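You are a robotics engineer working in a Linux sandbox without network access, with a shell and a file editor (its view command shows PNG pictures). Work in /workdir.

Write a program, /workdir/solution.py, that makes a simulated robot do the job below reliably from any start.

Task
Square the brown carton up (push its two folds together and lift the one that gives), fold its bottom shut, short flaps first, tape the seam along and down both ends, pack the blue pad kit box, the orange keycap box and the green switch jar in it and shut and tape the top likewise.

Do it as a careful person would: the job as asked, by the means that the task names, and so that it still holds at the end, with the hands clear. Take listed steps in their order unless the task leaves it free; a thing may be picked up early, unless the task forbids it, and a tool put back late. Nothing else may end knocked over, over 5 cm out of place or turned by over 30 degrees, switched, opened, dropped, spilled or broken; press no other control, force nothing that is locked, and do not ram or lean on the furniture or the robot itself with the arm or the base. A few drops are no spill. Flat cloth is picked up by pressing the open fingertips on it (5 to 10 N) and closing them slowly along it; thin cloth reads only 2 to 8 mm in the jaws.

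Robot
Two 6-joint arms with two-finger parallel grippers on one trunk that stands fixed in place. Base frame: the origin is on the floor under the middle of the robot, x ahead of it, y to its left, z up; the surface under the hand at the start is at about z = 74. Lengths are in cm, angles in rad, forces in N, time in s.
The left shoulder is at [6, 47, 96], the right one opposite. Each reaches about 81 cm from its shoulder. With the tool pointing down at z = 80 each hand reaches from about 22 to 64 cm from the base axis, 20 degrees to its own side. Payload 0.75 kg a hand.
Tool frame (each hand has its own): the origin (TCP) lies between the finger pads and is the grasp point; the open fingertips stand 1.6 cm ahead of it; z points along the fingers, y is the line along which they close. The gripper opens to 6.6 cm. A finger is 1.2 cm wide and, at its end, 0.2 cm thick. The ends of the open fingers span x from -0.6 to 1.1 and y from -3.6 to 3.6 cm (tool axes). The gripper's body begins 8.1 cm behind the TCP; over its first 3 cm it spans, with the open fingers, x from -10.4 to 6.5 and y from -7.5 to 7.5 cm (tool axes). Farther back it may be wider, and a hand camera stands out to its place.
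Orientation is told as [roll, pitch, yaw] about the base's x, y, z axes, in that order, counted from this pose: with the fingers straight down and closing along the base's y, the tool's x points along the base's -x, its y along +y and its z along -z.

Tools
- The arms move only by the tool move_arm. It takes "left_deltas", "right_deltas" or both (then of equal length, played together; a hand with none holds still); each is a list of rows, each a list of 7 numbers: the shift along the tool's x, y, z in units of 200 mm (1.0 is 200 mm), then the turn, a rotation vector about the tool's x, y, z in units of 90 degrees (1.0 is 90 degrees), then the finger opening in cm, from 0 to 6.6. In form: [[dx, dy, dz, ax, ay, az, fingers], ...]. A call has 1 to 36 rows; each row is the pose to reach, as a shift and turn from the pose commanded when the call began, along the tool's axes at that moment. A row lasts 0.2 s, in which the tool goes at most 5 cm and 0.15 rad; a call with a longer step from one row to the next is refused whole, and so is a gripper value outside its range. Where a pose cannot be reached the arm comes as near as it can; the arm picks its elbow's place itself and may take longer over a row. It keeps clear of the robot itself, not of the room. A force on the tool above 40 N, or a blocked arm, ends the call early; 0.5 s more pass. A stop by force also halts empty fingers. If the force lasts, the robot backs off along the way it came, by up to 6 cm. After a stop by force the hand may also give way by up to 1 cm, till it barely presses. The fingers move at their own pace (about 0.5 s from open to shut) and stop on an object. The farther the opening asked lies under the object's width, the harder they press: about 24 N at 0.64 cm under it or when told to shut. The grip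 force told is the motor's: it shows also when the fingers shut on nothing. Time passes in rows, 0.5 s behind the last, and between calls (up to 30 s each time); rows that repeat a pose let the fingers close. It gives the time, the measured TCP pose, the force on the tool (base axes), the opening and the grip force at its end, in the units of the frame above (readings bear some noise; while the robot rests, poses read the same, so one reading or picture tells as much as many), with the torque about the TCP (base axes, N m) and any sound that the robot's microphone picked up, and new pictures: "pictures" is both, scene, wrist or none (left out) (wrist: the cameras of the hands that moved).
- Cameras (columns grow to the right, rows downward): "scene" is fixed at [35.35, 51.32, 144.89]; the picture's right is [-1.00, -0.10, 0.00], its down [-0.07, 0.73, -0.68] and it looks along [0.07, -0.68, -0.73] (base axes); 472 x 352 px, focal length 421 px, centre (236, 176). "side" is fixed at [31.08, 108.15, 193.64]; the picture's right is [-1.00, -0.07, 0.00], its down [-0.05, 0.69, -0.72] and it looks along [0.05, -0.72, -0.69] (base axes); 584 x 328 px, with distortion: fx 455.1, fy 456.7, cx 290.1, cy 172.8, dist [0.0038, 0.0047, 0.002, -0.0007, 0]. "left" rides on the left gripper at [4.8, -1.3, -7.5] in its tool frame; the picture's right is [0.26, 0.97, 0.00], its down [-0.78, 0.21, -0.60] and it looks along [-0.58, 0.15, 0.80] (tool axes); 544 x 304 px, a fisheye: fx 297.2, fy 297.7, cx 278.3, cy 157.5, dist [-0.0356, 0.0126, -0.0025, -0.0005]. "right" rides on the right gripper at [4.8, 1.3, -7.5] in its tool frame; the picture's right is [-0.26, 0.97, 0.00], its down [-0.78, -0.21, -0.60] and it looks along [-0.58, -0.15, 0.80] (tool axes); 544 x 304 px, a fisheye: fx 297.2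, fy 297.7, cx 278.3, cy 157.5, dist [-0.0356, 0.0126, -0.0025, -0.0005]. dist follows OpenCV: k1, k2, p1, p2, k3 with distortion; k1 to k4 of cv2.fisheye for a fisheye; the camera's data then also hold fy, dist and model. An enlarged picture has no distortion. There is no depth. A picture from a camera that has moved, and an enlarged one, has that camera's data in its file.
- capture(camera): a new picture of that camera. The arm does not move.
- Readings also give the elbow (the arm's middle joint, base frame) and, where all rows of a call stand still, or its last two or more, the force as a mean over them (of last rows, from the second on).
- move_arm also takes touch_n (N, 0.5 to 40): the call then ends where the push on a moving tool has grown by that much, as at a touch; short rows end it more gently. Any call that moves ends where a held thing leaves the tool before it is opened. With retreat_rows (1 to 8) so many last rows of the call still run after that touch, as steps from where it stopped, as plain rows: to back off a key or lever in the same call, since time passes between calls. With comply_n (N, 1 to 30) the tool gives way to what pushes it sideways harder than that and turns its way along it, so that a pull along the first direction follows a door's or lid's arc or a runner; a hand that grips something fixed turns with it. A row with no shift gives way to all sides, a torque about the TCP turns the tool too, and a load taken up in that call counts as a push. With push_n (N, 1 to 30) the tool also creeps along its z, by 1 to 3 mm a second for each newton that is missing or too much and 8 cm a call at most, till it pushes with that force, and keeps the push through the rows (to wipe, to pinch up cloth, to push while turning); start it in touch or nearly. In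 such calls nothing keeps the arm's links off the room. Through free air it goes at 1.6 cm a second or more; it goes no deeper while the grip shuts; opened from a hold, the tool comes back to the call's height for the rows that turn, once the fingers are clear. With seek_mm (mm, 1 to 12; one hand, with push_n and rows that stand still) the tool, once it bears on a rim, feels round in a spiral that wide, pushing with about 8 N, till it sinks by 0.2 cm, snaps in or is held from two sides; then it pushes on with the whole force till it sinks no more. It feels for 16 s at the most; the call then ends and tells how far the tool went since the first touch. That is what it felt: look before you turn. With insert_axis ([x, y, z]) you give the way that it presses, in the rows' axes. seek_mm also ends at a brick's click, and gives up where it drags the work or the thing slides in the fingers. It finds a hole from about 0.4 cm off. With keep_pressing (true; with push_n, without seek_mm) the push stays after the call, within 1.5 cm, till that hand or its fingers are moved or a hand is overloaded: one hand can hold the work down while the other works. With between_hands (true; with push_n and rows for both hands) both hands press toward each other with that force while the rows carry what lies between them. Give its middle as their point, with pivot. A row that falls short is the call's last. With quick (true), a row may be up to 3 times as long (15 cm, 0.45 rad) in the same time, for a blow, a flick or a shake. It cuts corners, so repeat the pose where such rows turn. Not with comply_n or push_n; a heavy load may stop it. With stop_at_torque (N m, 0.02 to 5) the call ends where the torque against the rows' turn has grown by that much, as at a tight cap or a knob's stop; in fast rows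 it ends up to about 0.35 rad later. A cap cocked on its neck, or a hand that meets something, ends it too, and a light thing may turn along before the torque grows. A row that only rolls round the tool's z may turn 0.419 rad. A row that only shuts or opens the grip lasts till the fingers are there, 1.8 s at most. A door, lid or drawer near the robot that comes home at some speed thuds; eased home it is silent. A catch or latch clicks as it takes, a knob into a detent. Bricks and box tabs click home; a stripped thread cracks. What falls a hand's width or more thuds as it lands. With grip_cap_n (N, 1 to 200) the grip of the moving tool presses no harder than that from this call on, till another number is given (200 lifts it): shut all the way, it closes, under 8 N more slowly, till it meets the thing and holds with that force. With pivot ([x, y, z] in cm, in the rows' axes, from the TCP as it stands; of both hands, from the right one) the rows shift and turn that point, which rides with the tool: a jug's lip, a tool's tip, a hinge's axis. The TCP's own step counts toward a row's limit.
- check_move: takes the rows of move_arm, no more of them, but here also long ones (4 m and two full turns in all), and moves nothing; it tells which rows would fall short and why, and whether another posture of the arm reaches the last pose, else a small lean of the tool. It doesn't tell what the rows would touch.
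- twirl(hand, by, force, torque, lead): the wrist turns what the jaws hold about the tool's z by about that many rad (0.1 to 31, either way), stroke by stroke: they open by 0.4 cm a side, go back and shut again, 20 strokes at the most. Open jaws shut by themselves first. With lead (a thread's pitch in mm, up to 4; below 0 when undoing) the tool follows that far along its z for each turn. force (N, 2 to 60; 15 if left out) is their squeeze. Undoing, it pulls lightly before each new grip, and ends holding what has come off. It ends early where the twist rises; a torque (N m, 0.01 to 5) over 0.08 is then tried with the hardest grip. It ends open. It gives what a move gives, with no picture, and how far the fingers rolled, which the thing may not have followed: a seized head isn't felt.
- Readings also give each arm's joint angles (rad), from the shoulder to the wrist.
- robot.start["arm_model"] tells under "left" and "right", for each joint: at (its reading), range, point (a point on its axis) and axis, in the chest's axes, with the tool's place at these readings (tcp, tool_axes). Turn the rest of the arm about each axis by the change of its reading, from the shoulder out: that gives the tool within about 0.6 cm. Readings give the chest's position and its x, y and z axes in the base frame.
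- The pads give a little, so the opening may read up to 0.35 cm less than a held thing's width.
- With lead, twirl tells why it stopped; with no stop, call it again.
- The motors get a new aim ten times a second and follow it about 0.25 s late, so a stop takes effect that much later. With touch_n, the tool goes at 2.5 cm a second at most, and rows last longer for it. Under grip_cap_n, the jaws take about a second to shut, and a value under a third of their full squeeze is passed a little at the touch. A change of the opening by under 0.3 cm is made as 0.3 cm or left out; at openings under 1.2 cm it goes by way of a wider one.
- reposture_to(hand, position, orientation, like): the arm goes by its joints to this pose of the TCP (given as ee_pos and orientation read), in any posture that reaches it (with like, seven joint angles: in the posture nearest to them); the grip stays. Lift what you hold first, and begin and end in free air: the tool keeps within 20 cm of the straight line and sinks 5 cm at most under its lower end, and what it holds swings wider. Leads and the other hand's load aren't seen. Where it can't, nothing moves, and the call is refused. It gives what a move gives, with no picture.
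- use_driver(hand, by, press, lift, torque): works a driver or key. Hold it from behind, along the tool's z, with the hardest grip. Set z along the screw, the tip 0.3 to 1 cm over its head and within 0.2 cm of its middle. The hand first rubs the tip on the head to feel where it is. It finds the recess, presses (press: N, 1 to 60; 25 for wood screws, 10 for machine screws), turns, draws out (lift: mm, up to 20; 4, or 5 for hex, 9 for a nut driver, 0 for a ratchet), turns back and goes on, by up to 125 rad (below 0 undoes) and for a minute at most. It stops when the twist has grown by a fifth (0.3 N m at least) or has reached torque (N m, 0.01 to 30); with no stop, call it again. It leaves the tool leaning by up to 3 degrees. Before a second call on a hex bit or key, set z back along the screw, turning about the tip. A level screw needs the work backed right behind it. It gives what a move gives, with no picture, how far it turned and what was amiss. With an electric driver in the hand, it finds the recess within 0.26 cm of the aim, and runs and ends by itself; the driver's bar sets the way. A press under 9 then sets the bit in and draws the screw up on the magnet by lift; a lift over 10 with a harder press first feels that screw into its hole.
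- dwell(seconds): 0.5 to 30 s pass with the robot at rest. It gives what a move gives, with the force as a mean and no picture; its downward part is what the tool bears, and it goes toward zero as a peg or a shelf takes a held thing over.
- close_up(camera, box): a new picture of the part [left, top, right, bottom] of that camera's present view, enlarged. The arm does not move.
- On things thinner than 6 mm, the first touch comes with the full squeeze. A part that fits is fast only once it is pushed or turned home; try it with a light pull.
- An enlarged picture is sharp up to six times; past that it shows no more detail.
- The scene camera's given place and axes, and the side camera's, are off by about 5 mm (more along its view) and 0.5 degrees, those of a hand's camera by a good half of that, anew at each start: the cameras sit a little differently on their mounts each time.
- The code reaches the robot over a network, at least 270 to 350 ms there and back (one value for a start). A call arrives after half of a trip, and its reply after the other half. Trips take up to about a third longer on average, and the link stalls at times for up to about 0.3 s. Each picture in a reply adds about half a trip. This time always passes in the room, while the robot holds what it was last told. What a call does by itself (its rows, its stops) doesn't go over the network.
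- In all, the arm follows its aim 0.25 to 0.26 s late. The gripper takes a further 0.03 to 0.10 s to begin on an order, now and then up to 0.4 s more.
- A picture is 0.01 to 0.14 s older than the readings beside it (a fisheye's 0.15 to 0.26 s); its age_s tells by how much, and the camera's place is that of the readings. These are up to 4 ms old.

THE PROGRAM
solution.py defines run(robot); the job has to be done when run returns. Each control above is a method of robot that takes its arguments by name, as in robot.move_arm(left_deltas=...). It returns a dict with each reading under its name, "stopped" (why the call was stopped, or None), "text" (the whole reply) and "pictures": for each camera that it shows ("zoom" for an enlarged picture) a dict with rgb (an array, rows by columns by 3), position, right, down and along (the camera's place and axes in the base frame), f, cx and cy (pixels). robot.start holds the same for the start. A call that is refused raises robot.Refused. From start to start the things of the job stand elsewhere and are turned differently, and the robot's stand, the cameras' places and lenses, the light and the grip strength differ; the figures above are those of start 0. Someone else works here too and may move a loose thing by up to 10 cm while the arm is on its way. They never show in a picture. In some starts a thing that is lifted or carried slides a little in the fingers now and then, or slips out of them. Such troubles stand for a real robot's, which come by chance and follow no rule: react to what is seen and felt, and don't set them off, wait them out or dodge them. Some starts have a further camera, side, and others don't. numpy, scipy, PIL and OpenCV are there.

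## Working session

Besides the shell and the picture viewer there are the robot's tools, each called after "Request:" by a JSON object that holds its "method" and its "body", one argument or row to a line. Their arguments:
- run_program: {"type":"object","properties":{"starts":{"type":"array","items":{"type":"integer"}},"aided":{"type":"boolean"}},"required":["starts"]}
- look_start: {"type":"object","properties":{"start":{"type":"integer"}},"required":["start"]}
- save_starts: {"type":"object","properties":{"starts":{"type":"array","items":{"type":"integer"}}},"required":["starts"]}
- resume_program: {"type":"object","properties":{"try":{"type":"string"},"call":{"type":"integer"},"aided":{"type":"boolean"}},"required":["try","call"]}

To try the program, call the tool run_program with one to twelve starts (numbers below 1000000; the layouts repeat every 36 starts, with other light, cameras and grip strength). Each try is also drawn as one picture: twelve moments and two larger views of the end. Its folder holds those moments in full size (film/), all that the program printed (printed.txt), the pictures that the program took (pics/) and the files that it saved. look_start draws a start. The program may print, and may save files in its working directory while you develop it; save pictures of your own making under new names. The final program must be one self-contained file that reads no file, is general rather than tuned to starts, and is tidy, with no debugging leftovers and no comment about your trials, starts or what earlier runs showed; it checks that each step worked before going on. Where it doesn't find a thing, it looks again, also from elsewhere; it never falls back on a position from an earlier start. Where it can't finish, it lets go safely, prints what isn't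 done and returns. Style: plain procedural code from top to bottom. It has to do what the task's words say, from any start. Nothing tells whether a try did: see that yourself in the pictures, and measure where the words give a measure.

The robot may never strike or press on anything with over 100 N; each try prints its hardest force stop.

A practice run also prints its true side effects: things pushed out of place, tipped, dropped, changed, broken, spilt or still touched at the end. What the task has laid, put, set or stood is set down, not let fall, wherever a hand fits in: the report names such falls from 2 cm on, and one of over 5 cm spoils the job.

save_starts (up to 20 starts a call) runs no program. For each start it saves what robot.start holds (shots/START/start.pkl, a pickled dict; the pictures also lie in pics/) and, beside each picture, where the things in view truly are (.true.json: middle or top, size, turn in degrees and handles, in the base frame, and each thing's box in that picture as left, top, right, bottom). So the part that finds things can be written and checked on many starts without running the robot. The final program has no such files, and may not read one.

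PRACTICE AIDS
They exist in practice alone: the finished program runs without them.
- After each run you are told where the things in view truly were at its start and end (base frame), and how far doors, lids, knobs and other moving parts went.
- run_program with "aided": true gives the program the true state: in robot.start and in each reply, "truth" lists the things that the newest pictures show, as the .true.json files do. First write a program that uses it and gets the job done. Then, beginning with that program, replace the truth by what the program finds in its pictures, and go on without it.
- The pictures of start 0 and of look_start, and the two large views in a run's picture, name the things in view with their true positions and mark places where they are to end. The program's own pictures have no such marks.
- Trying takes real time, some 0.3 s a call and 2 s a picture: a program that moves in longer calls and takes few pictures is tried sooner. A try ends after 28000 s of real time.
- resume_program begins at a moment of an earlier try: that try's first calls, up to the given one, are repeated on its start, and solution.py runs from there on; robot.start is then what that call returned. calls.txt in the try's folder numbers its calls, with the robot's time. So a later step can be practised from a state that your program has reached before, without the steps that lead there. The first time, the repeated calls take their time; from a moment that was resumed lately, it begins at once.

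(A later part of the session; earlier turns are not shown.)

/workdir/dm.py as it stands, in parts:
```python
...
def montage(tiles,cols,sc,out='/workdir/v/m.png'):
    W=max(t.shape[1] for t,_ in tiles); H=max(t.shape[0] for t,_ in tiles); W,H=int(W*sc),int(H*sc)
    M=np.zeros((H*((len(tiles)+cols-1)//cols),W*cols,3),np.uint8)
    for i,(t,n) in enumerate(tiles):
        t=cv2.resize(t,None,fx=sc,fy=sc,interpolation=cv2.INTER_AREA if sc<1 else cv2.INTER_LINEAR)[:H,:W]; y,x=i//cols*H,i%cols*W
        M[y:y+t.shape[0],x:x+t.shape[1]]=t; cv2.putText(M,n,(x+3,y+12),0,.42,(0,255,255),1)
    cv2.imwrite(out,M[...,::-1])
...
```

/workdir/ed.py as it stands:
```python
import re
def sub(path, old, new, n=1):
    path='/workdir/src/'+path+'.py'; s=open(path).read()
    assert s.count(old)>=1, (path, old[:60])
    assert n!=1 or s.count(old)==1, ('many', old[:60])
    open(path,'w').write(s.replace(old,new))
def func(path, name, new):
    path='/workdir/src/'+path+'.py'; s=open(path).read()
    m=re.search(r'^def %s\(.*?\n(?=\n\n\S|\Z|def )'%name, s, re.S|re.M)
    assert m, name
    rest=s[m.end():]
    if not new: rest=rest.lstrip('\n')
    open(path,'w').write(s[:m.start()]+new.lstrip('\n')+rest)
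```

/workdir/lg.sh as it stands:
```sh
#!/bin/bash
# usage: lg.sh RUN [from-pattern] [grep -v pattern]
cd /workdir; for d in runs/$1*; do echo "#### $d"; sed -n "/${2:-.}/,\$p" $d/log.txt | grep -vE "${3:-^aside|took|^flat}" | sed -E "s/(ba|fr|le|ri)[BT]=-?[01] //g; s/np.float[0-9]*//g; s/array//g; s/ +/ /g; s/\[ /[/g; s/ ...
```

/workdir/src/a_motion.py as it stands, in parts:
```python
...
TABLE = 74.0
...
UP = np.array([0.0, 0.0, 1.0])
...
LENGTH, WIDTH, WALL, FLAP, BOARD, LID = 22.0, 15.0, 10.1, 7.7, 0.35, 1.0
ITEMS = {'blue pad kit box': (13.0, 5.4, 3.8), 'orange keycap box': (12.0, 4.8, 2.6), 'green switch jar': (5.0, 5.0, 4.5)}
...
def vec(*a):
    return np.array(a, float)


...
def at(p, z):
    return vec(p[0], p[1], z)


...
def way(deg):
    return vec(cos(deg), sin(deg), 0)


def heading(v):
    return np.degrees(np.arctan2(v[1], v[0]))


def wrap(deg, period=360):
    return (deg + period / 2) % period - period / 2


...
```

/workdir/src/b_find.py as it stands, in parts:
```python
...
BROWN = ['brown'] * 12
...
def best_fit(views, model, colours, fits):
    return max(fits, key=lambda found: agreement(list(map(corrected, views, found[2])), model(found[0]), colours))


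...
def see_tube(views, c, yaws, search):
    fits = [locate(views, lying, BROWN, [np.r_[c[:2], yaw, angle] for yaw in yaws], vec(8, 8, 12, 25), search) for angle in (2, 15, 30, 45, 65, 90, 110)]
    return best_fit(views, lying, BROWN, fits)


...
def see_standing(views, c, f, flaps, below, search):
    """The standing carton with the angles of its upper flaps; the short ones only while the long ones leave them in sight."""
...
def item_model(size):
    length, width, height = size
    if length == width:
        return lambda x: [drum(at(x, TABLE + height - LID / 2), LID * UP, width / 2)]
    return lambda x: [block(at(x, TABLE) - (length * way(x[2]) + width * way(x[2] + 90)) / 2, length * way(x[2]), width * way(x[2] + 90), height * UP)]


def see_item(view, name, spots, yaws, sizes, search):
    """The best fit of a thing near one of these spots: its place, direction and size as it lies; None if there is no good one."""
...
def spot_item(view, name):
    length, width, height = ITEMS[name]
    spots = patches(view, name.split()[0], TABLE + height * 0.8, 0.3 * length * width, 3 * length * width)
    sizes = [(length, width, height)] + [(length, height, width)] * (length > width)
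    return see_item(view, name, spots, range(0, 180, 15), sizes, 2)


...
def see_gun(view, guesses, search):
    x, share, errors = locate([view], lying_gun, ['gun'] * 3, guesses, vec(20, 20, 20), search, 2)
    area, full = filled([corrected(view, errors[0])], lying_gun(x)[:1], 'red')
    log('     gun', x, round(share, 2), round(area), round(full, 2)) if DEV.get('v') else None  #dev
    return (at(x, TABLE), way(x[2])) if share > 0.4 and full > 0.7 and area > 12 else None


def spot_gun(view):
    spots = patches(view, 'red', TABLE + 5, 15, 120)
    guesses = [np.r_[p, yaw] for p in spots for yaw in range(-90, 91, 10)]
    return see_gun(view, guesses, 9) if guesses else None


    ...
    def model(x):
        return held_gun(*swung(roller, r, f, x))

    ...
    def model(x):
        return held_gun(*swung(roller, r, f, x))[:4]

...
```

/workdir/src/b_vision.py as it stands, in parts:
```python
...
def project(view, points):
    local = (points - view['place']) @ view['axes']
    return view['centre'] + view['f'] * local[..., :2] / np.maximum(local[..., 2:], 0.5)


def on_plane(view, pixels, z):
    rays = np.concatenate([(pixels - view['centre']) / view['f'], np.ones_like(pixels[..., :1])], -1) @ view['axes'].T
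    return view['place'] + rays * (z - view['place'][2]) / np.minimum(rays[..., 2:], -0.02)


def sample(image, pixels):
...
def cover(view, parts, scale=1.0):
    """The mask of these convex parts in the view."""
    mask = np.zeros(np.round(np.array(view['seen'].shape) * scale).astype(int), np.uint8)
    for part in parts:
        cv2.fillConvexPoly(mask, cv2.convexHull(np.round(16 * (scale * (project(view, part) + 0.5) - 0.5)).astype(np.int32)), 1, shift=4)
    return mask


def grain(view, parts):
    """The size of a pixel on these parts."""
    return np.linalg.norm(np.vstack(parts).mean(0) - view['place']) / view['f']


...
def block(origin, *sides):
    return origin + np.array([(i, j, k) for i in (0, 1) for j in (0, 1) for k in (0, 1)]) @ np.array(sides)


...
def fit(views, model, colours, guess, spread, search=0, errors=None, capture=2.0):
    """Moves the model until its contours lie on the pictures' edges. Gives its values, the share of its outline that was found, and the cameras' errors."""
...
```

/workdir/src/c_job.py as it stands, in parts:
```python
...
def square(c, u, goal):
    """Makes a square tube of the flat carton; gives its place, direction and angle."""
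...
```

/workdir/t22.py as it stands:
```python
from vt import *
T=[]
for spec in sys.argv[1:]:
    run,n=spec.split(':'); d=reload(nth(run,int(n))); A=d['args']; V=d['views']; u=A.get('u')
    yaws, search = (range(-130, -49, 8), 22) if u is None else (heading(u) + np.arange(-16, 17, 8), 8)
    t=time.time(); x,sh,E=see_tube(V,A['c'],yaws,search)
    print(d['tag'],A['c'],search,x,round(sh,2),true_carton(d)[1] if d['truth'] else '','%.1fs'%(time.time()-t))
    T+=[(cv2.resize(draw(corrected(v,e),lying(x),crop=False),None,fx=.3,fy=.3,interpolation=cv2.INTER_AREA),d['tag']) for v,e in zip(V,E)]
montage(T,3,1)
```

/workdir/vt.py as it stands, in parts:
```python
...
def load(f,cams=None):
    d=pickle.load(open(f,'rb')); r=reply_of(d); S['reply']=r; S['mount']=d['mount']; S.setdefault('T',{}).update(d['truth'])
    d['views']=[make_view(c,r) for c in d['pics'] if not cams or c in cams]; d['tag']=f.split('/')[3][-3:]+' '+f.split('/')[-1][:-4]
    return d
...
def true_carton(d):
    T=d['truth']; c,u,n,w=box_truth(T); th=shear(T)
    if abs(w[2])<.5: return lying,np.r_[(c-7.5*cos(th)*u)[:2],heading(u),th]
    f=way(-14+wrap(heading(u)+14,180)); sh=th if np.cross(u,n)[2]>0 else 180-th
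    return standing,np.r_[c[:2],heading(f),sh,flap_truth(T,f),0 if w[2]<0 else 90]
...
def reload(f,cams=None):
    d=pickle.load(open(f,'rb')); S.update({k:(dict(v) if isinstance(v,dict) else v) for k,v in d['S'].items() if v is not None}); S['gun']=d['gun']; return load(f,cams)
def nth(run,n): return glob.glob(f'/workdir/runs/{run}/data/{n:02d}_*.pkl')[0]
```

```bash
cd /workdir; ./lg.sh 066_start112 . '^XXX' | cut -c1-130 | head -60; ./lg.sh 066_start113 . '^XXX|^   \[' | cut -c1-130 | tail -30
```

```text
#### runs/066_start112
 #1 tube [46.3 -21.5 -126.6 38.9] share 0.18
 err [-2.3 1.8 -8.5 36.9] w [0.9 -0.5 0 ]
 #2 tube [48.5 -23.1 -119.3 4.9] share 0.49
 err [-0.1 0.2 -1.2 2.9] w [0.9 -0.5 0 ]
 #3 tube [48.3 -23.8 -118.8 3.7] share 0.92
 err [-0.3 -0.5 -0.7 1.7] w [0.9 -0.5 0 ]
 #5 blue (([36.3, 5.3]), 96, 5.4) err [0.3 0.6] 0
 #5 orang (([65.9, -67 ]), 23, 4.8) err [19.5 -74.5] -57
 #5 green (([56.8, 5.5]), 0, 5.0) err [-0.7 1 ] 0
 #5 gun (([57.9, -62.3]), -5) None
edge 28.5 28
aside blue pad kit box [36.3 5.3 74 ] -16.3 ((2.0), ([38., 25., 74]), ([1., 0., 0]))
 #6 blue (([36.3, 4.8]), 94, 5.4) err [0.3 0.1] -2
 #7 blue (([36.3, 4.6]), 94, 5.4) err [0.3 -0.1] -2
 took blue pad kit box l p=[35.9 4.9 77.1] err=[-0.4 0.7 -1.5] F=[0 0 -8] o=5.44 g=11.2
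 #8 blue (([38.8, 25.9]), 1, 5.4) err [0.2 0.5] -1
aside orange keycap box [65.9 -67 74 ] -99 ((5.0), ([53., 24., 74]), ([0., 1., 0]))
 #11 orang (([45.9, 8.4]), 79, 4.8) err [-0.5 0.9] -1
aside green switch jar [56.8 5.5 74 ] -99 ((4.0), ([52., 21., 74]), ([1., 0., 0]))
 #12 green (([56.7, 4 ]), 0, 5.0) err [-0.8 -0.5] 0
 #13 green (([57 , 4.1]), 0, 5.0) err [-0.5 -0.4] 0
 took green switch jar l p=[57 4 78.9] err=[0 -0.1 -0.9] F=[9 -8 -6] o=4.85 g=12.5
 #14 green (([51.9, 22.3]), 0, 5.0) err [-0.5 0.6] 0
aside orange keycap box [45.9 8.4 74 ] -10.9 ((9.787599), ([53., 31., 74]), ([1., 0., 0]))
 #15 orang (([46.8, 7.9]), 78, 4.8) err [0.4 0.4] -2
 #16 orang (([46.8, 7.5]), 78, 4.8) err [0.4 0 ] -2
 took orange keycap box l p=[46.5 7.6 76.6] err=[-0.2 0.5 -1.2] F=[0 0 -6] o=4.77 g=11.0
 #17 orang (([52.7, 30.6]), -3, 4.8) err [-0.7 0.9] 0
== cleared call 155 t=197
 #18 tube [48.6 -24.2 -119.4 3.2] share 0.92
 err [0 -0.9 -1.3 1.2] w [0.9 -0.5 0 ]
== tube call 164 t=206
 LIMIT 164 left ['far'] [38.7 -8.5 95.7] [1.03, 0.87, 0.59, 0.05, 1.28, 0.98] 59.4
 LIMIT 164 left [1, 'far'] [42.6 -10.4 84.9] [1.0, 1.19, 0.33, 0.01, 1.2, 1.48] 60.4
 LIMIT 165 left [1, 'far'] [43.1 -10.5 83 ] [1.0, 1.28, 0.21, 0.0, 1.23, 1.56] 60.6
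 LIMIT 166 left [1, 'far'] [43.1 -10.5 83 ] [1.0, 1.28, 0.21, 0.0, 1.23, 1.56] 60.6
 LIMIT 167 left [1, 'far'] [43.1 -10.5 83 ] [1.0, 1.28, 0.21, 0.0, 1.23, 1.56] 60.6
 LIMIT 168 left [1, 'far'] [43.4 -10.9 82.3] [1.0, 1.29, 0.21, 0.0, 1.22, 1.56] 61.0
 TEXT 169 left hand out of reach, approached as far as the arm can: row 1 (row 1: joint 2 at its end (1 is at the shoulder); short
 LIMIT 169 left [1, 'far'] [42.4 -9.2 79 ] [1.0, 1.23, 0.43, -0.0, 1.14, 1.56] 60.2
 LIMIT 170 left [1, 'far'] [42.4 -9.2 78.5] [1.0, 1.24, 0.43, -0.0, 1.13, 1.56] 60.2
 LIMIT 171 left [1, 'far'] [42.4 -9.2 78.2] [1.0, 1.24, 0.43, -0.0, 1.12, 1.56] 60.2
 LIMIT 172 left [1, 'far'] [42.4 -9.2 78 ] [1.0, 1.24, 0.43, -0.0, 1.12, 1.56] 60.2
 LIMIT 173 left [1, 'far'] [42.4 -9.2 77.7] [1.0, 1.25, 0.43, -0.0, 1.11, 1.56] 60.2
 LIMIT 174 left [1, 'far'] [42.4 -9.2 77.5] [1.0, 1.25, 0.43, -0.0, 1.11, 1.56] 60.2
 LIMIT 175 left [1, 'far'] [42.4 -9.2 77.2] [1.0, 1.26, 0.43, -0.0, 1.11, 1.56] 60.2
 LIMIT 176 left [1, 'far'] [42.4 -9.2 77 ] [1.0, 1.26, 0.43, -0.0, 1.1, 1.56] 60.2
 press l p=[42.4 -9 77.2] err=[0 0.2 0.2] F=[-5 8 2] o=0.0 g=19.7
 press r p=[34 -39.7 78.7] err=[-0.5 -0.1 -0.5] F=[1 1 3] o=0.0 g=19.4
 LIMIT 183 left [1, 'far'] [42 -9.5 77 ] [1.0, 1.22, 0.52, -0.0, 1.03, 1.57] 59.8
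 #19 tube [44.6 -20 -113.3 15.1] share 0.18
 err [-4 3.4 4.8 13.1] w [0.9 -0.5 0 ]
 #20 tube [49.4 -23.1 -119.9 11.7] share 0.28
 err [0.8 0.3 -1.8 9.7] w [0.9 -0.5 0 ]
 #21 tube [48.1 -24 -118.9 3.6] share 0.90
 err [-0.5 -0.6 -0.8 1.6] w [0.9 -0.5 0 ]
== tube call 210 t=268
 LIMIT 210 left ['far'] [36.4 -8.6 94.5] [1.06, 0.88, 0.6, 0.03, 1.32, 1.18] 59.3
 LIMIT 210 left [1, 'far'] [42.1 -10.6 84.6] [1.01, 1.19, 0.34, 0.01, 1.2, 1.52] 60.4
== tube call 158 t=210
lift [0.27, 0.23] 1.3 0
hover [(-0.01), (0.09)] span 39.86
given 1.3
 35 l p=[37.9 2.5 75.6] err=[1.4 0.9 0.2] F=[7 0 2] o=0.0 g=25.1
 35 r p=[37.4 -34.5 84.1] err=[0.8 -1.6 0 ] F=[-1 -11 -2] o=1.13 g=0.0
35: t=248 c=[39.8 -15.7 78.5] az=-91 w=[1 0 -0] leW=33 
 #15 tube [39.2 -8.8 -91.5 31.1] share 0.87
 err [-0.1 0 0.2 0.6] w [1 0 -0]
== tube call 195 t=270
 90 r p=[36.7 -19 90.6] err=[0.4 -0.2 0.2] F=[-4 -6 6] o=4.56 g=5.9
90: t=298 c=[39.7 -8.7 82 ] az=-91 w=[1 0 -0] leW=92 
press 0.4
 136 r p=[37 -10.5 86.1] err=[0.4 0.1 1 ] F=[-6 -7 12] o=4.37 g=0.1
136: t=312 c=[40.2 -3 79.7] az=-91 w=[1 0 -0] leW=135 
 #16 tube [39.7 -8.8 -91 91.9] share 0.84
 err [-0.1 -0.1 0.1 0.6] w [1 0 -0]
== tube call 231 t=333
 LIMIT 234 right ['body'] [32.6 -8.1 89 ] [1.39, 0.61, 1.9, -1.57, 1.31, 0.92] 39.9
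 pinch r p=[35.5 -8.1 89.3] err=[0 0.1 -0.3] F=[-1 -3 1] o=0.27 g=32.0
 STOPPED 238 stopped in row 2 (right hand): the arm was blocked; the commanded pose is now the measured one
 STOPPED 239 stopped in row 11 (right hand): the arm was blocked; the commanded pose is now the measured one
== standing call 241 t=368
 #17 standing [32.7 -13.3 5.8 80.9 3.3 -3.2 6.1 -2.4] share 0.13
 err [0.2 0.9 -29.8 -4.5 3.3 -3.6 5.4 -3.6] w [0 0 -1]
 #18 standing [33 -15.1 0.4 77.3 4.4 -0.5 3.2 -9.2] share 0.17
 err [0.6 -0.9 -35.2 -8.1 4.4 -0.9 2.5 -10.4] w [0 0 -1]
 #19 standing [33.2 -16.5 7.7 89.6 6.1 -6.3 6.7 -5.5] share 0.23
 err [0.7 -2.3 -27.9 4.2 6.1 -6.7 6 -6.7] w [0 0 -1]
END ['the carton does not stand as it should, and the steps after that are not done']
```

```bash
cd /workdir; export OMP_NUM_THREADS=1 OPENBLAS_NUM_THREADS=1; cat > /tmp/e1.py <<'E'
from ed import *
func('b_find','locate','''
def best_place(views, parts, colour, reach):
    """How well the parts cover patches of this colour in all views, at their best shift over the table by up to reach cm; and that shift."""
    z, n, scores = np.vstack(parts)[:, 2].mean(), int(2 * reach), 0
    for view in views:
        shadows = [2 * on_plane(view, project(view, part), z)[:, :2].clip(-99, 149) for part in parts]
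        low = np.floor(np.vstack(shadows).min(0)) - 4
        size = (np.vstack(shadows).max(0) - low + 5).astype(int)
        inside = np.zeros(size[::-1], np.float32)
        for shadow in shadows:
            cv2.fillConvexPoly(inside, cv2.convexHull(np.round(shadow - low).astype(np.int32)), 1)
        cells = np.stack(np.meshgrid(*((low[k] + np.arange(-n, size[k] + n)) / 2 for k in (0, 1)), z), -1)[:, :, 0]
        shows = sample((2 * view[colour] - 1) * view['clear'], project(view, cells))
        scores += cv2.matchTemplate(shows, 1.7 * inside - 0.7 * cv2.dilate(inside, np.ones((7, 7))), cv2.TM_CCORR)
    return scores.max(), (vec(*np.unravel_index(scores.argmax(), scores.shape)[::-1]) - n) / 2


def locate(views, model, colours, guesses, spread, search, tries=1):
    """Fits the model from the most promising guesses; gives the best fit."""
    placed = [(*best_place(list(map(calibrated, views)), model(x), colours[0], search), x) for x in guesses]
    starts = [np.r_[x[:2] + shift, x[2:]] for _, shift, x in sorted(placed, key=lambda p: -p[0])[:tries]]
    return best_fit(views, model, colours, [fit(views, model, colours, x, spread, min(search, 5)) for x in starts])
''')
E
python3 /tmp/e1.py 2>&1 || (cp /tmp/e1.py . && python3 e1.py && rm e1.py); python3 t22.py 066_start112:1 066_start112:2 066_start112:19 066_start112:20
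```

```text
112 01_find_tube [41. -9. 74.] 22 [  48.3  -23.5 -119.     3.4] 0.93 [  48.6  -23.3 -118.1    2. ] 4.9s
112 02_find_tube [41. -9. 74.] 22 [  48.3  -23.6 -119.1    3.7] 0.93 [  48.6  -23.3 -118.1    2. ] 4.7s
112 19_find_tube [39. -9. 74.] 8 [  48.3  -23.9 -118.8    4.1] 0.94 [  48.6  -23.4 -118.1    2. ] 4.4s
112 20_find_tube [39. -9. 74.] 22 [  48.2  -23.8 -119.1    3.7] 0.94 [  48.6  -23.4 -118.1    2. ] 5.0s
```

```bash
cd /workdir; export OMP_NUM_THREADS=1 OPENBLAS_NUM_THREADS=1; cat > reg.py <<'E'
# reg.py RUNGLOB kinds every : regression over dumps
from vt import *
def log(*a): pass
kinds=sys.argv[2].split(','); every=int(sys.argv[3]) if len(sys.argv)>3 else 1
for kind in kinds:
    E=[];t0=time.time()
    F=sorted(glob.glob(f'/workdir/runs/{sys.argv[1]}/data/*_{kind}.pkl'))[::every]
    for f in F:
        try: d=reload(f)
        except Exception as e: continue
        A=d['args']; V=d['views']; T=d['truth']
        try:
            if kind=='find_tube':
                u=A.get('u'); yaws, search = (range(-130, -49, 8), 22) if u is None else (heading(u) + np.arange(-16, 17, 8), 8)
                x,sh,_=see_tube(V,A['c'],yaws,search); e=x-true_carton(d)[1]; bad=abs(e[:2]).max()>1.3 or abs(e[2])>3 or abs(e[3])>4 or sh<.55
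            elif kind=='find_standing':
                st=A['states'] if 'states' in A else None
                if st is None: continue
                fits=[see_standing(V,A['c'],A['f'],fl,0 if A['top']>TABLE+WALL+FLAP else 90,A.get('search',6)) for fl in st]
                x,sh,_=best_fit(V,standing,BROWN,fits); tr=true_carton(d)[1]; e=(x-tr)[:8]; e[2]=wrap(e[2],180)
                if max(tr[6:8])>25: e[4:6]=0
                bad=abs(e[:2]).max()>1.3 or abs(e[2])>3 or abs(e[4:]).max()>9 or sh<.5
            elif kind=='take_item':
                s=see_item(V[0],A['name'],[A['p']],[heading(A['along'])],[A['size']],3); t=T[A['name']]
                e=np.r_[(s[0]-t['centre'])[:2],wrap(heading(s[1])-t['yaw'],180)*(A['name'][0]!='g')] if s else np.full(3,9.); sh=1; bad=abs(e[:2]).max()>1.1 or abs(e[2])>4
            elif kind=='find_item':
                s=spot_item(V[0],A['name']); t=T[A['name']]
                e=np.r_[(s[0]-t['centre'])[:2],wrap(heading(s[1])-t['yaw'],180)*(A['name'][0]!='g')] if s else np.full(3,9.); sh=1; bad=abs(e[:2]).max()>1.6 or abs(e[2])>4
            elif kind in('find_gun','reach_for_gun'):
                s=spot_gun(V[0]) if kind=='find_gun' else see_gun(V[0],[np.r_[A['c'][:2],heading(A['nose'])]],3); t=T['red tape gun']
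                e=np.r_[(s[0]-t['centre'])[:2],wrap(heading(s[1])-t['yaw'])] if s else np.full(3,9.); sh=1; bad=abs(e[:2]).max()>1.3 or abs(e[2])>4
        except (KeyError,IndexError,TypeError) as ex: continue
        if bad: print('  ',d['tag'],e,round(sh,2),flush=True)
        else: E.append(e)
    print(kind,len(E),'of',len(F),'rms',np.sqrt(np.mean(np.square(E),0)) if E else '','%.0fs'%(time.time()-t0),flush=True)
E
(timeout 560 python3 reg.py '06[56]*' find_tube 2 > /tmp/r1.txt 2>&1 &) ; timeout 560 python3 reg.py '06[56]*' take_item,find_item,find_gun,reach_for_gun,find_standing 1 > /tmp/r2.txt 2>&1; cat /tmp/r1.txt /tmp/r2.txt
```

```text
   115 11_take_item [9. 9. 9.] 1
take_item 48 of 49 rms [0.3 0.5 1.3] 9s
   111 75_find_item [9. 9. 9.] 1
   111 76_find_item [9. 9. 9.] 1
   111 77_find_item [9. 9. 9.] 1
   111 78_find_item [9. 9. 9.] 1
   111 79_find_item [9. 9. 9.] 1
   111 80_find_item [9. 9. 9.] 1
   112 09_find_item [9. 9. 9.] 1
   112 10_find_item [9. 9. 9.] 1
   115 15_find_item [ 1.1 -2.2  0. ] 1
find_item 28 of 37 rms [0.3 0.5 0.5] 7s
   115 34_find_gun [9. 9. 9.] 1
   115 35_find_gun [   2.3   19.7 -179.4] 1
   115 36_find_gun [9. 9. 9.] 1
   115 38_find_gun [9. 9. 9.] 1
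   115 39_find_gun [9. 9. 9.] 1
   115 40_find_gun [   2.2   18.9 -179.3] 1
   115 42_find_gun [9. 9. 9.] 1
   115 43_find_gun [9. 9. 9.] 1
   115 44_find_gun [9. 9. 9.] 1
   115 46_find_gun [9. 9. 9.] 1
   115 47_find_gun [9. 9. 9.] 1
   115 48_find_gun [   2.2   18.9 -179.3] 1
find_gun 13 of 25 rms [0.2 0.7 1. ] 11s
   114 19_reach_for_gun [ 1.8 -0.6 -0.6] 1
   114 37_reach_for_gun [ 1.7 -0.6 -0.9] 1
   115 37_reach_for_gun [9. 9. 9.] 1
   115 41_reach_for_gun [9. 9. 9.] 1
   115 45_reach_for_gun [9. 9. 9.] 1
   115 49_reach_for_gun [9. 9. 9.] 1
   116 34_reach_for_gun [ 1.6 -0.1 -1.4] 1
   116 41_reach_for_gun [ 1.5  0.  -1. ] 1
   116 48_reach_for_gun [ 1.5 -0.1 -1.7] 1
reach_for_gun 21 of 30 rms [0.4 0.2 1.8] 10s
   113 17_find_standing [ -0.2  -1.4 -28.4 -17.8   6.3  -4.3  -1.3  -7.8] 0.22
   113 18_find_standing [ -0.8  -1.3 -28.7 -18.5  10.   -7.7   1.4  -1.4] 0.17
   113 19_find_standing [  0.2  -1.5 -14.9 -12.1   5.8  -6.9   1.8  -6.9] 0.33
   114 24_find_standing [  0.    0.2  -0.3   0.    0.    0.   -3.5 -10.6] 0.83
   114 33_find_standing [-0.   0.1 -0.3 -0.3  0.   0.  -3.2 -9.9] 0.85
   114 42_find_standing [ -0.1   0.3  -0.   -0.3   0.    0.   -3.7 -10.1] 0.85
find_standing 39 of 45 rms [0.3 0.4 0.4 0.3 0.8 0.8 1.3 2. ] 90s
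```

```bash
cd /workdir; sleep 100; cat /tmp/r1.txt; ./lg.sh 066_start115 'longs' '^XXX|^ \[' | cut -c1-140 | head -50
```

```text
find_tube 33 of 33 rms [0.3 0.5 0.7 1.5] 173s
#### runs/066_start115
== longs call 409 t=542
 #24 gun (([39.1, -56.5]), -10) err [-0.2 0.5] 0
 #25 gun (([39.7, -56.8]), -12) err [0.4 0.2] -2
 #26 gun (([39.8, -57.3]), -12) err [0.5 -0.3] -2
 gun up r p=[38.5 -58.8 97 ] err=[0 -0.1 -0.6] F=[3 -2 -7] o=2.18 g=26.3
 #27 side [17.6 -1.5 3.3 4.4 20.9] share 0.42 err [1.9 -2.9 2.6 9.4 1.4]
 #28 side [14.6 1.1 2.7 -0.3 19.6] share 0.45 err [1.3 -1.9 3.7 8.6 2.4]
 #29 side [15 0.3 2 -0.3 18.6] share 0.67 err [1.5 -1.5 4.2 8.2 3.3]
 hold l p=[25.9 -4.1 93.3] err=[0 -0.5 1.1] F=[-1 -2 12] o=3.88 g=0.1
hold: t=640 c=[33.4 -5.2 86.6] az=166 w=[0 0 -1] baB=87 frB=90 leB=90 leW=88 riB=90 
== hold call 471 t=640
 #30 front [14.7 0.9 0.7 -6.3 17.2] share 0.58 err [1.4 -0.6 3.5 1.5 3.1]
 #31 front [15.3 0.2 0.6 -3.2 18.5] share 0.61 err [1.9 -0.5 3.2 -0.3 4.1]
 hover e=[0 0 0.2] F=[-10 -10 -10] roller [13.5 0.3 -2.6 0.2 14.5]
== hover call 487 t=652
 wall e=[3.7 -1.1 0 ] F=[18 4 -1] roller [13.9 -0.8 -11.6 1.8 16.8]
 on e=[2.1 -0.4 -0.2] F=[16 9 -0] roller [12.5 -3.9 -5.4 4.2 14.8]
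 #32 front [11.8 -0.3 -0.6 -0.6 13.4] share 0.56 err [-0.8 3.5 4.9 -4.6 -1.5]
 mid e=[3.6 -0.6 0 ] F=[20 7 -2] roller [12.8 -2.9 -5.1 3.6 18.2]
== mid call 507 t=703
 end e=[5.8 -0.4 0.7] F=[20 4 -1] roller [12.3 -7.5 -1 12.3 41.5]
 over e=[0.9 0.4 2.3] F=[2 -1 8] roller [4.7 -2.3 1.1 8.7 47.2]
 first e=[-1 0.3 3 ] F=[-5 3 13] roller [4.8 -2.3 1 8.1 46.4]
 tilt e=[-0.3 0.3 1.2] F=[-2 2 7] roller [-3.1 -3.1 1.6 24.3 70.9]
 near0 e=[-0.7 0.1 -0.5] F=[-5 10 -6] roller [-11.9 -16.3 -4 51.1 32.5]
 near e=[-0.4 0.2 0.5] F=[-2 -1 3] roller [-7.5 -17.1 -3.7 61 50.1]
== taped call 530 t=763
 TEXT 535 stopped in row 2 (right hand): the held thing left the tool; the commanded pose is now the measured one
 STOPPED 535 stopped in row 2 (right hand): the held thing left the tool; the commanded pose is now the measured one
 #32 gun (([38.4, -56.4]), -10) err [-14.3 -1.3] 90
 #33 standing [29.4 2.5 -2 86 88.1 90.9 49.2 52.8] share 0.72
 err [0 -0.4 0.3 -6.2 -0.6 0.6 -3.9 -0.1] w [0 0 -1]
closed: t=804 c=[29.4 2.8 86.6] az=178 w=[0 0 -1] baB=53 frB=53 leB=90 leW=88 riB=89 
missing ['seam']
== closed call 554 t=804
 #36 gun (([55.2, -55.5]), -99) err [2.5 -0.4] 1
 #37 gun None [52.7, -55.1, 76.7]
 #40 gun (([55.2, -55.5]), -99) err [2.5 -0.4] 1
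 #41 gun None [52.7, -55.1, 76.7]
 #44 gun (([55.2, -55.5]), -99) err [2.5 -0.4] 1
 #45 gun None [52.7, -55.1, 76.7]
 #48 gun (([55.3, -55.6]), -99) err [2.6 -0.5] 1
 #49 gun None [52.7, -55.1, 76.7]
END ['the tape gun is not picked up, and the steps after that are not done']
```

```bash
cd /workdir; ls /tmp/src_bak3; grep -n -A26 'def put_in' /tmp/src_bak3/c_job.py; ./lg.sh 066_start111 'spread' '^XXX|^ \[' | cut -c1-170 | head -40
```

```text
a_motion.py
b_truth.py
c_job.py
d_main.py
devhead.py
t_probe.py
t_x.py
160:def put_in(name, grasp, c, f):
161-    """Lowers the thing across the carton onto its floor, the hand leaning so that it clears the walls; tells whether it was held till there."""
162-    l, (tcp, r) = np.cross(UP, f), grasp
163-    length, width, height = ITEMS[name]
164-    end = {'blue pad kit box': -1, 'orange keycap box': 1}.get(name, 0)
165-    inside = r.T @ (S['items'][name][0] - tcp)
166-    m = turn(l, -17 * end) @ axes(-UP - tan(PACK_PITCH) * l, l)
167-    foot = at(c, TABLE + 2 * BOARD) + (end * (4 + width / 2) * f + width / 2 * sin(17) * UP if end else -2 * l - BOARD * UP)
168-
169-    def carry(height):
170-        return within_reach('left', foot + height * UP - m @ inside, m)
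171-
172-    move(left=[(tcp + 8 * UP, r), within_reach('left', at(tcp, 98), r)])
173-    if holding(name):
174-        travel(left=carry(20))
175-    held = holding(name)
176-    if held:
177-        move(left=carry(16), step=1.5)
178-        settle(['left'])
179-        move(left=[carry(h) for h in (10, 5, 1.5)], step=1.5)
180-        st('in', ['left'])  #dev
181-        move(left=carry(-0.2), step=0.6)
182-        st('down', ['left'])  #dev
183-        fingers(min(OPEN, width + 1.2), ['left'], grip_cap_n=200)
184-        move(left=[shifted('left', 3 * UP - end * f), carry(10), carry(19)], step=2)
185-        dump('packed_' + name.split()[0], snap('left'))  #dev
186-        log('  ', {k[:4]: (np.array([f, l, UP]) @ (vec(*t['centre']) - c), round(wrap(t['yaw'] - heading(l), 180))) for k, t in things(('left', 'scene')).items() if k in ITEMS})  #dev
#### runs/066_start111
spread: t=1580 c=[35 -2 79.2] az=-16 w=[0 0 1] baB=90 baT=-65 frB=90 frT=-71 leB=90 leW=88 riB=90 
== spread call 1106 t=1585
 #67 standing [35.3 -2.5 -15.3 91.7 2.7 0.4 -36.2 -31.7] share 0.85
 err [0.3 -0.8 0.4 3.6 1.6 0.3 1.1 2.1] w [0 0 1]
 left ['blue', 'gree'] {'blue': (([-10 , 27 , 1.9]), -71), 'oran': (([9.6, 25.2, 1.3]), 61), 'gree': (([11.9, 13.8, 2.3]), -13)}
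== pack call 1115 t=1591
 #68 blue (([33.1, 26 ]), 4, 5.4) err [0.3 -0.2] 0
 #69 blue (([32.3, 25.4]), 4, 5.4) err [-0.5 -0.8] 0
 #70 blue (([32.4, 25.5]), 4, 5.4) err [-0.4 -0.7] 0
 took blue pad kit box l p=[33.6 25.6 78.2] err=[0 0.1 -0.5] F=[2 -2 -9] o=5.35 g=10.4
 in l p=[40.3 -5.2 81 ] err=[0.1 0 1 ] F=[-8 10 -1] o=5.35 g=10.0
 down l p=[40.6 -5.5 79.3] err=[0 -0.3 1 ] F=[-9 11 0] o=5.35 g=11.5
 #71 standing [36.3 -2.5 -16.8 92 -0.2 -1.3 -35.4 -31.7] share 0.88
 err [0.4 -0.7 0.5 3.9 -1.3 0.2 1.7 1.9] w [0 0 1]
 left ['gree'] {'blue': (([5.8, 0.2, 2.6]), 1), 'oran': (([8 , 25.1, 1.3]), 63), 'gree': (([10.5, 13.8, 2.3]), -11)}
== pack call 1155 t=1644
 #72 green (([50.5, 7.7]), 0, 5.0) err [0.1 0.1] 0
aside green switch jar [50.5 7.7 74 ] -5.8 ((2.1969), ([49., 16., 74]), ([1., 0., 0]))
 #73 green (([50.3, 7.2]), 0, 5.0) err [-0.1 -0.4] 0
 #74 green (([50.3, 7.1]), 0, 5.0) err [-0.1 -0.5] 0
 took green switch jar l p=[50.9 7.7 78.9] err=[0.5 0.7 -1 ] F=[5 -2 -5] o=4.85 g=10.9
END ["the bottom's seam is not wholly taped", "the bottom's near end is not wholly taped", 'the green switch jar is not found, and the steps after tha
```

```bash
cd /workdir; export OMP_NUM_THREADS=1 OPENBLAS_NUM_THREADS=1; cat > t23.py <<'E'
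from vt import *
T=[]
for f in sorted(glob.glob('/workdir/runs/'+sys.argv[1]+'/data/*_find_standing.pkl')):
    d=pickle.load(open(f,'rb')); A=d['args']
    if A['top']>90 or 'states' not in A or A['states'][0][2]>=0: continue
    d=reload(f); V=d['views']; x,sh,E=see_standing(V,A['c'],A['f'],A['states'][0],90,6); V=list(map(corrected,V,E)); c,F=at(x,TABLE),way(x[2]); l=np.cross(UP,F)
    floor, mouth = (block(at(c, TABLE + z) - LENGTH / 2 * F - WIDTH / 2 * l, LENGTH * F, WIDTH * l, height * UP) for z, height in ((1, 6), (WALL, 0.5)))
    ins=[k[:4] for k,t in d['truth'].items() if k in ITEMS and np.linalg.norm((t['centre']-c)[:2])<10]
    print(d['tag'],ins,{k:[round(np.sum(v[k]*(1-v['brown']*(k=='orange'))*cover(v,[floor])*cover(v,[mouth])*v['clear'])*grain(v,[floor])**2) for v in V] for k in('blue','orange','green')})
    for v in V[:2]:
        p=project(v,at(c,TABLE+8)); T+=[(cv2.getRectSubPix(im.astype(np.uint8),(240,240),tuple(p)),d['tag']) for im in (v['rgb'],np.dstack([v['orange']*255,v['brown']*255,v['orange']*0]))]
montage(T[:12],4,1)
E
python3 t23.py '06[3-6]*'
```

```text
111 67_find_standing [] {'blue': [0, 0, 0], 'orange': [0, 0, 0], 'green': [0, 0, 0]}
111 71_find_standing ['blue'] {'blue': [56, 48, 21], 'orange': [0, 0, 0], 'green': [0, 0, 0]}
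114 54_find_standing [] {'blue': [0, 0, 0], 'orange': [0, 0, 0], 'green': [0, 0, 0]}
114 58_find_standing ['blue'] {'blue': [57, 52, 21], 'orange': [0, 0, 0], 'green': [0, 0, 0]}
114 62_find_standing ['blue', 'gree'] {'blue': [56, 54, 21], 'orange': [0, 0, 0], 'green': [20, 21, 0]}
114 63_find_standing ['blue', 'gree'] {'blue': [49, 28, 4], 'orange': [0, 0, 0], 'green': [8, 16, 0]}
114 64_find_standing ['blue', 'gree'] {'blue': [39, 25, 3], 'orange': [0, 0, 0], 'green': [9, 16, 0]}
114 65_find_standing ['blue', 'gree'] {'blue': [37, 24, 3], 'orange': [0, 0, 0], 'green': [9, 16, 0]}
```

View /workdir/v/m.png

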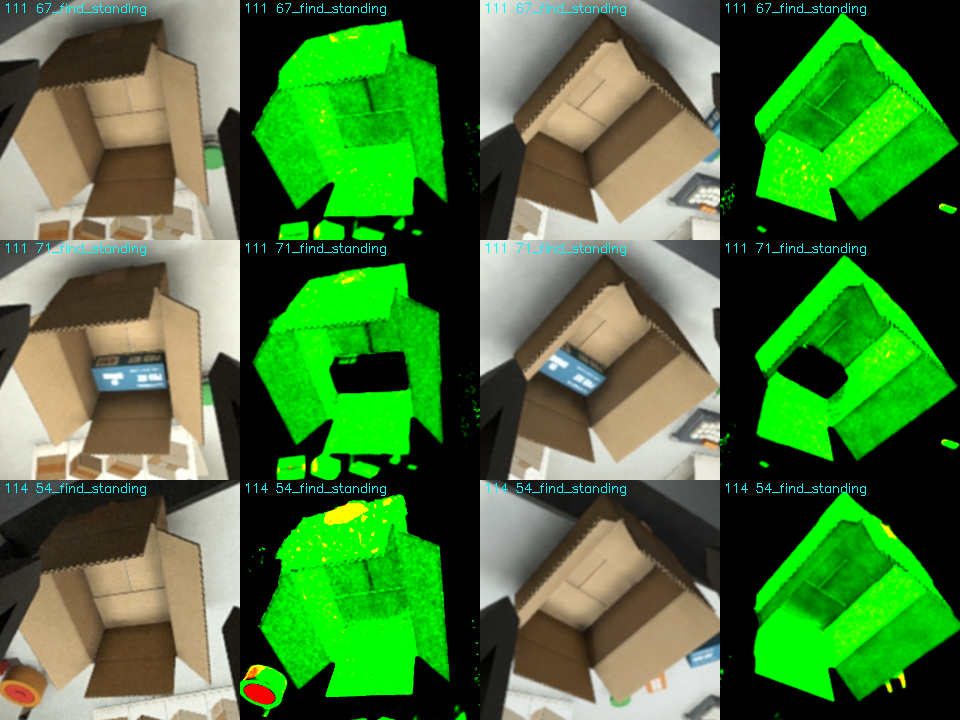

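```bash
cd /workdir; export OMP_NUM_THREADS=1 OPENBLAS_NUM_THREADS=1; cat > t24.py <<'E'
from vt import *
for f in sorted(glob.glob('/workdir/runs/066*/data/*_take_item.pkl'))[::2]:
    d=reload(f); A=d['args']; v=d['views'][0]; k=A['name'].split()[0]; m=(v[k]>.9)&(v['clear']>.9)&(cover(v,item_model(A['size'])(np.r_[A['p'][:2],heading(A['along'])]))>0)
    print(d['tag'],k,*[np.percentile(v[q][m],(10,50,90)).round(2).tolist() for q in('light','a','b')])
for n,r in((67,111),(54,114)):
    d=reload(nth(f'066_start{r}',n))
    for v in d['views']:
        p=project(v,at(d['args']['c'],82)); m=np.zeros_like(v['a'],np.uint8); cv2.circle(m,tuple(p.astype(int)),int(11/grain(v,[at(d['args']['c'],82)[None]])),1,-1); m=(m>0)&(v['orange']>.1)
        print(d['tag'],v['name'],m.sum(),(v['orange'][m]>.6).sum(),*[np.percentile(v[q][m],(10,50,90)).round(2).tolist() for q in('light','a','b') if m.any()])
E
python3 t24.py | cut -c1-150
```

```text
111 04_take_item blue [-0.93, -0.71, -0.11] [-0.4, -0.35, -0.03] [-0.23, -0.2, -0.03]
111 07_take_item orange [-0.8, -0.57, 0.05] [0.02, 0.5, 0.55] [0.01, 0.45, 0.51]
111 10_take_item green [-1.29, -0.83, -0.78] [-0.63, -0.59, -0.47] [0.43, 0.49, 0.52]
111 13_take_item green [-0.87, -0.66, -0.49] [-0.52, -0.43, -0.35] [0.28, 0.36, 0.45]
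111 17_take_item green [-0.86, -0.65, -0.48] [-0.51, -0.42, -0.35] [0.28, 0.36, 0.45]
111 70_take_item blue [-1.89, -0.93, -0.59] [-0.53, -0.45, -0.01] [-0.25, -0.18, 0.02]
111 74_take_item green [-1.45, -1.1, -0.95] [-0.63, -0.57, -0.49] [0.43, 0.5, 0.58]
112 07_take_item blue [-1.36, -0.62, -0.05] [-0.53, -0.41, -0.01] [-0.25, -0.22, -0.05]
112 13_take_item green [-1.32, -0.72, -0.6] [-0.61, -0.6, -0.39] [0.41, 0.51, 0.53]
112 16_take_item orange [-1.07, -0.51, 0.03] [0.03, 0.51, 0.62] [0.04, 0.45, 0.71]
113 05_take_item blue [-1.13, -0.88, 0.05] [-0.48, -0.41, 0.0] [-0.26, -0.23, -0.01]
113 08_take_item orange [-1.45, -0.79, -0.0] [0.03, 0.55, 0.64] [0.02, 0.49, 0.75]
113 11_take_item green [-1.05, -0.97, -0.81] [-0.57, -0.52, -0.45] [0.36, 0.43, 0.5]
114 05_take_item blue [-1.04, -0.76, 0.04] [-0.43, -0.36, 0.02] [-0.23, -0.18, 0.02]
114 08_take_item orange [-1.18, -0.64, -0.13] [0.05, 0.51, 0.64] [0.06, 0.48, 0.69]
114 57_take_item blue [-1.0, -0.74, -0.0] [-0.46, -0.37, 0.01] [-0.24, -0.21, 0.02]
114 61_take_item green [-1.35, -1.01, -0.81] [-0.62, -0.58, -0.4] [0.44, 0.52, 0.55]
115 05_take_item blue [-1.0, -0.71, -0.04] [-0.49, -0.42, -0.03] [-0.28, -0.24, -0.05]
115 08_take_item orange [-0.97, -0.49, 0.26] [0.02, 0.52, 0.61] [0.01, 0.47, 0.62]Traceback (most recent call last):
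  File "/workdir/t24.py", line 4, in <module>
    print(d['tag'],k,*[np.percentile(v[q][m],(10,50,90)).round(2).tolist() for q in('light','a','b')])
                       ~~~~~~~~~~~~~^^^^^^^^^^^^^^^^^^^^
    return _quantile_unchecked(
        a, q, axis, out, overwrite_input, method, keepdims, weights)
    return _ureduce(a,
                    func=_quantile_ureduce_func,
    ...<5 lines>...
                    overwrite_input=overwrite_input,
                    method=method)
    r = func(a, **kwargs)
    result = _quantile(arr,
                       quantiles=q,
    ...<2 lines>...
                       out=out,
                       weights=wgt)
    slices_having_nans = np.isnan(arr[-1, ...])
                                  ~~~^^^^^^^^^
IndexError: index -1 is out of bounds for axis 0 with size 0
```

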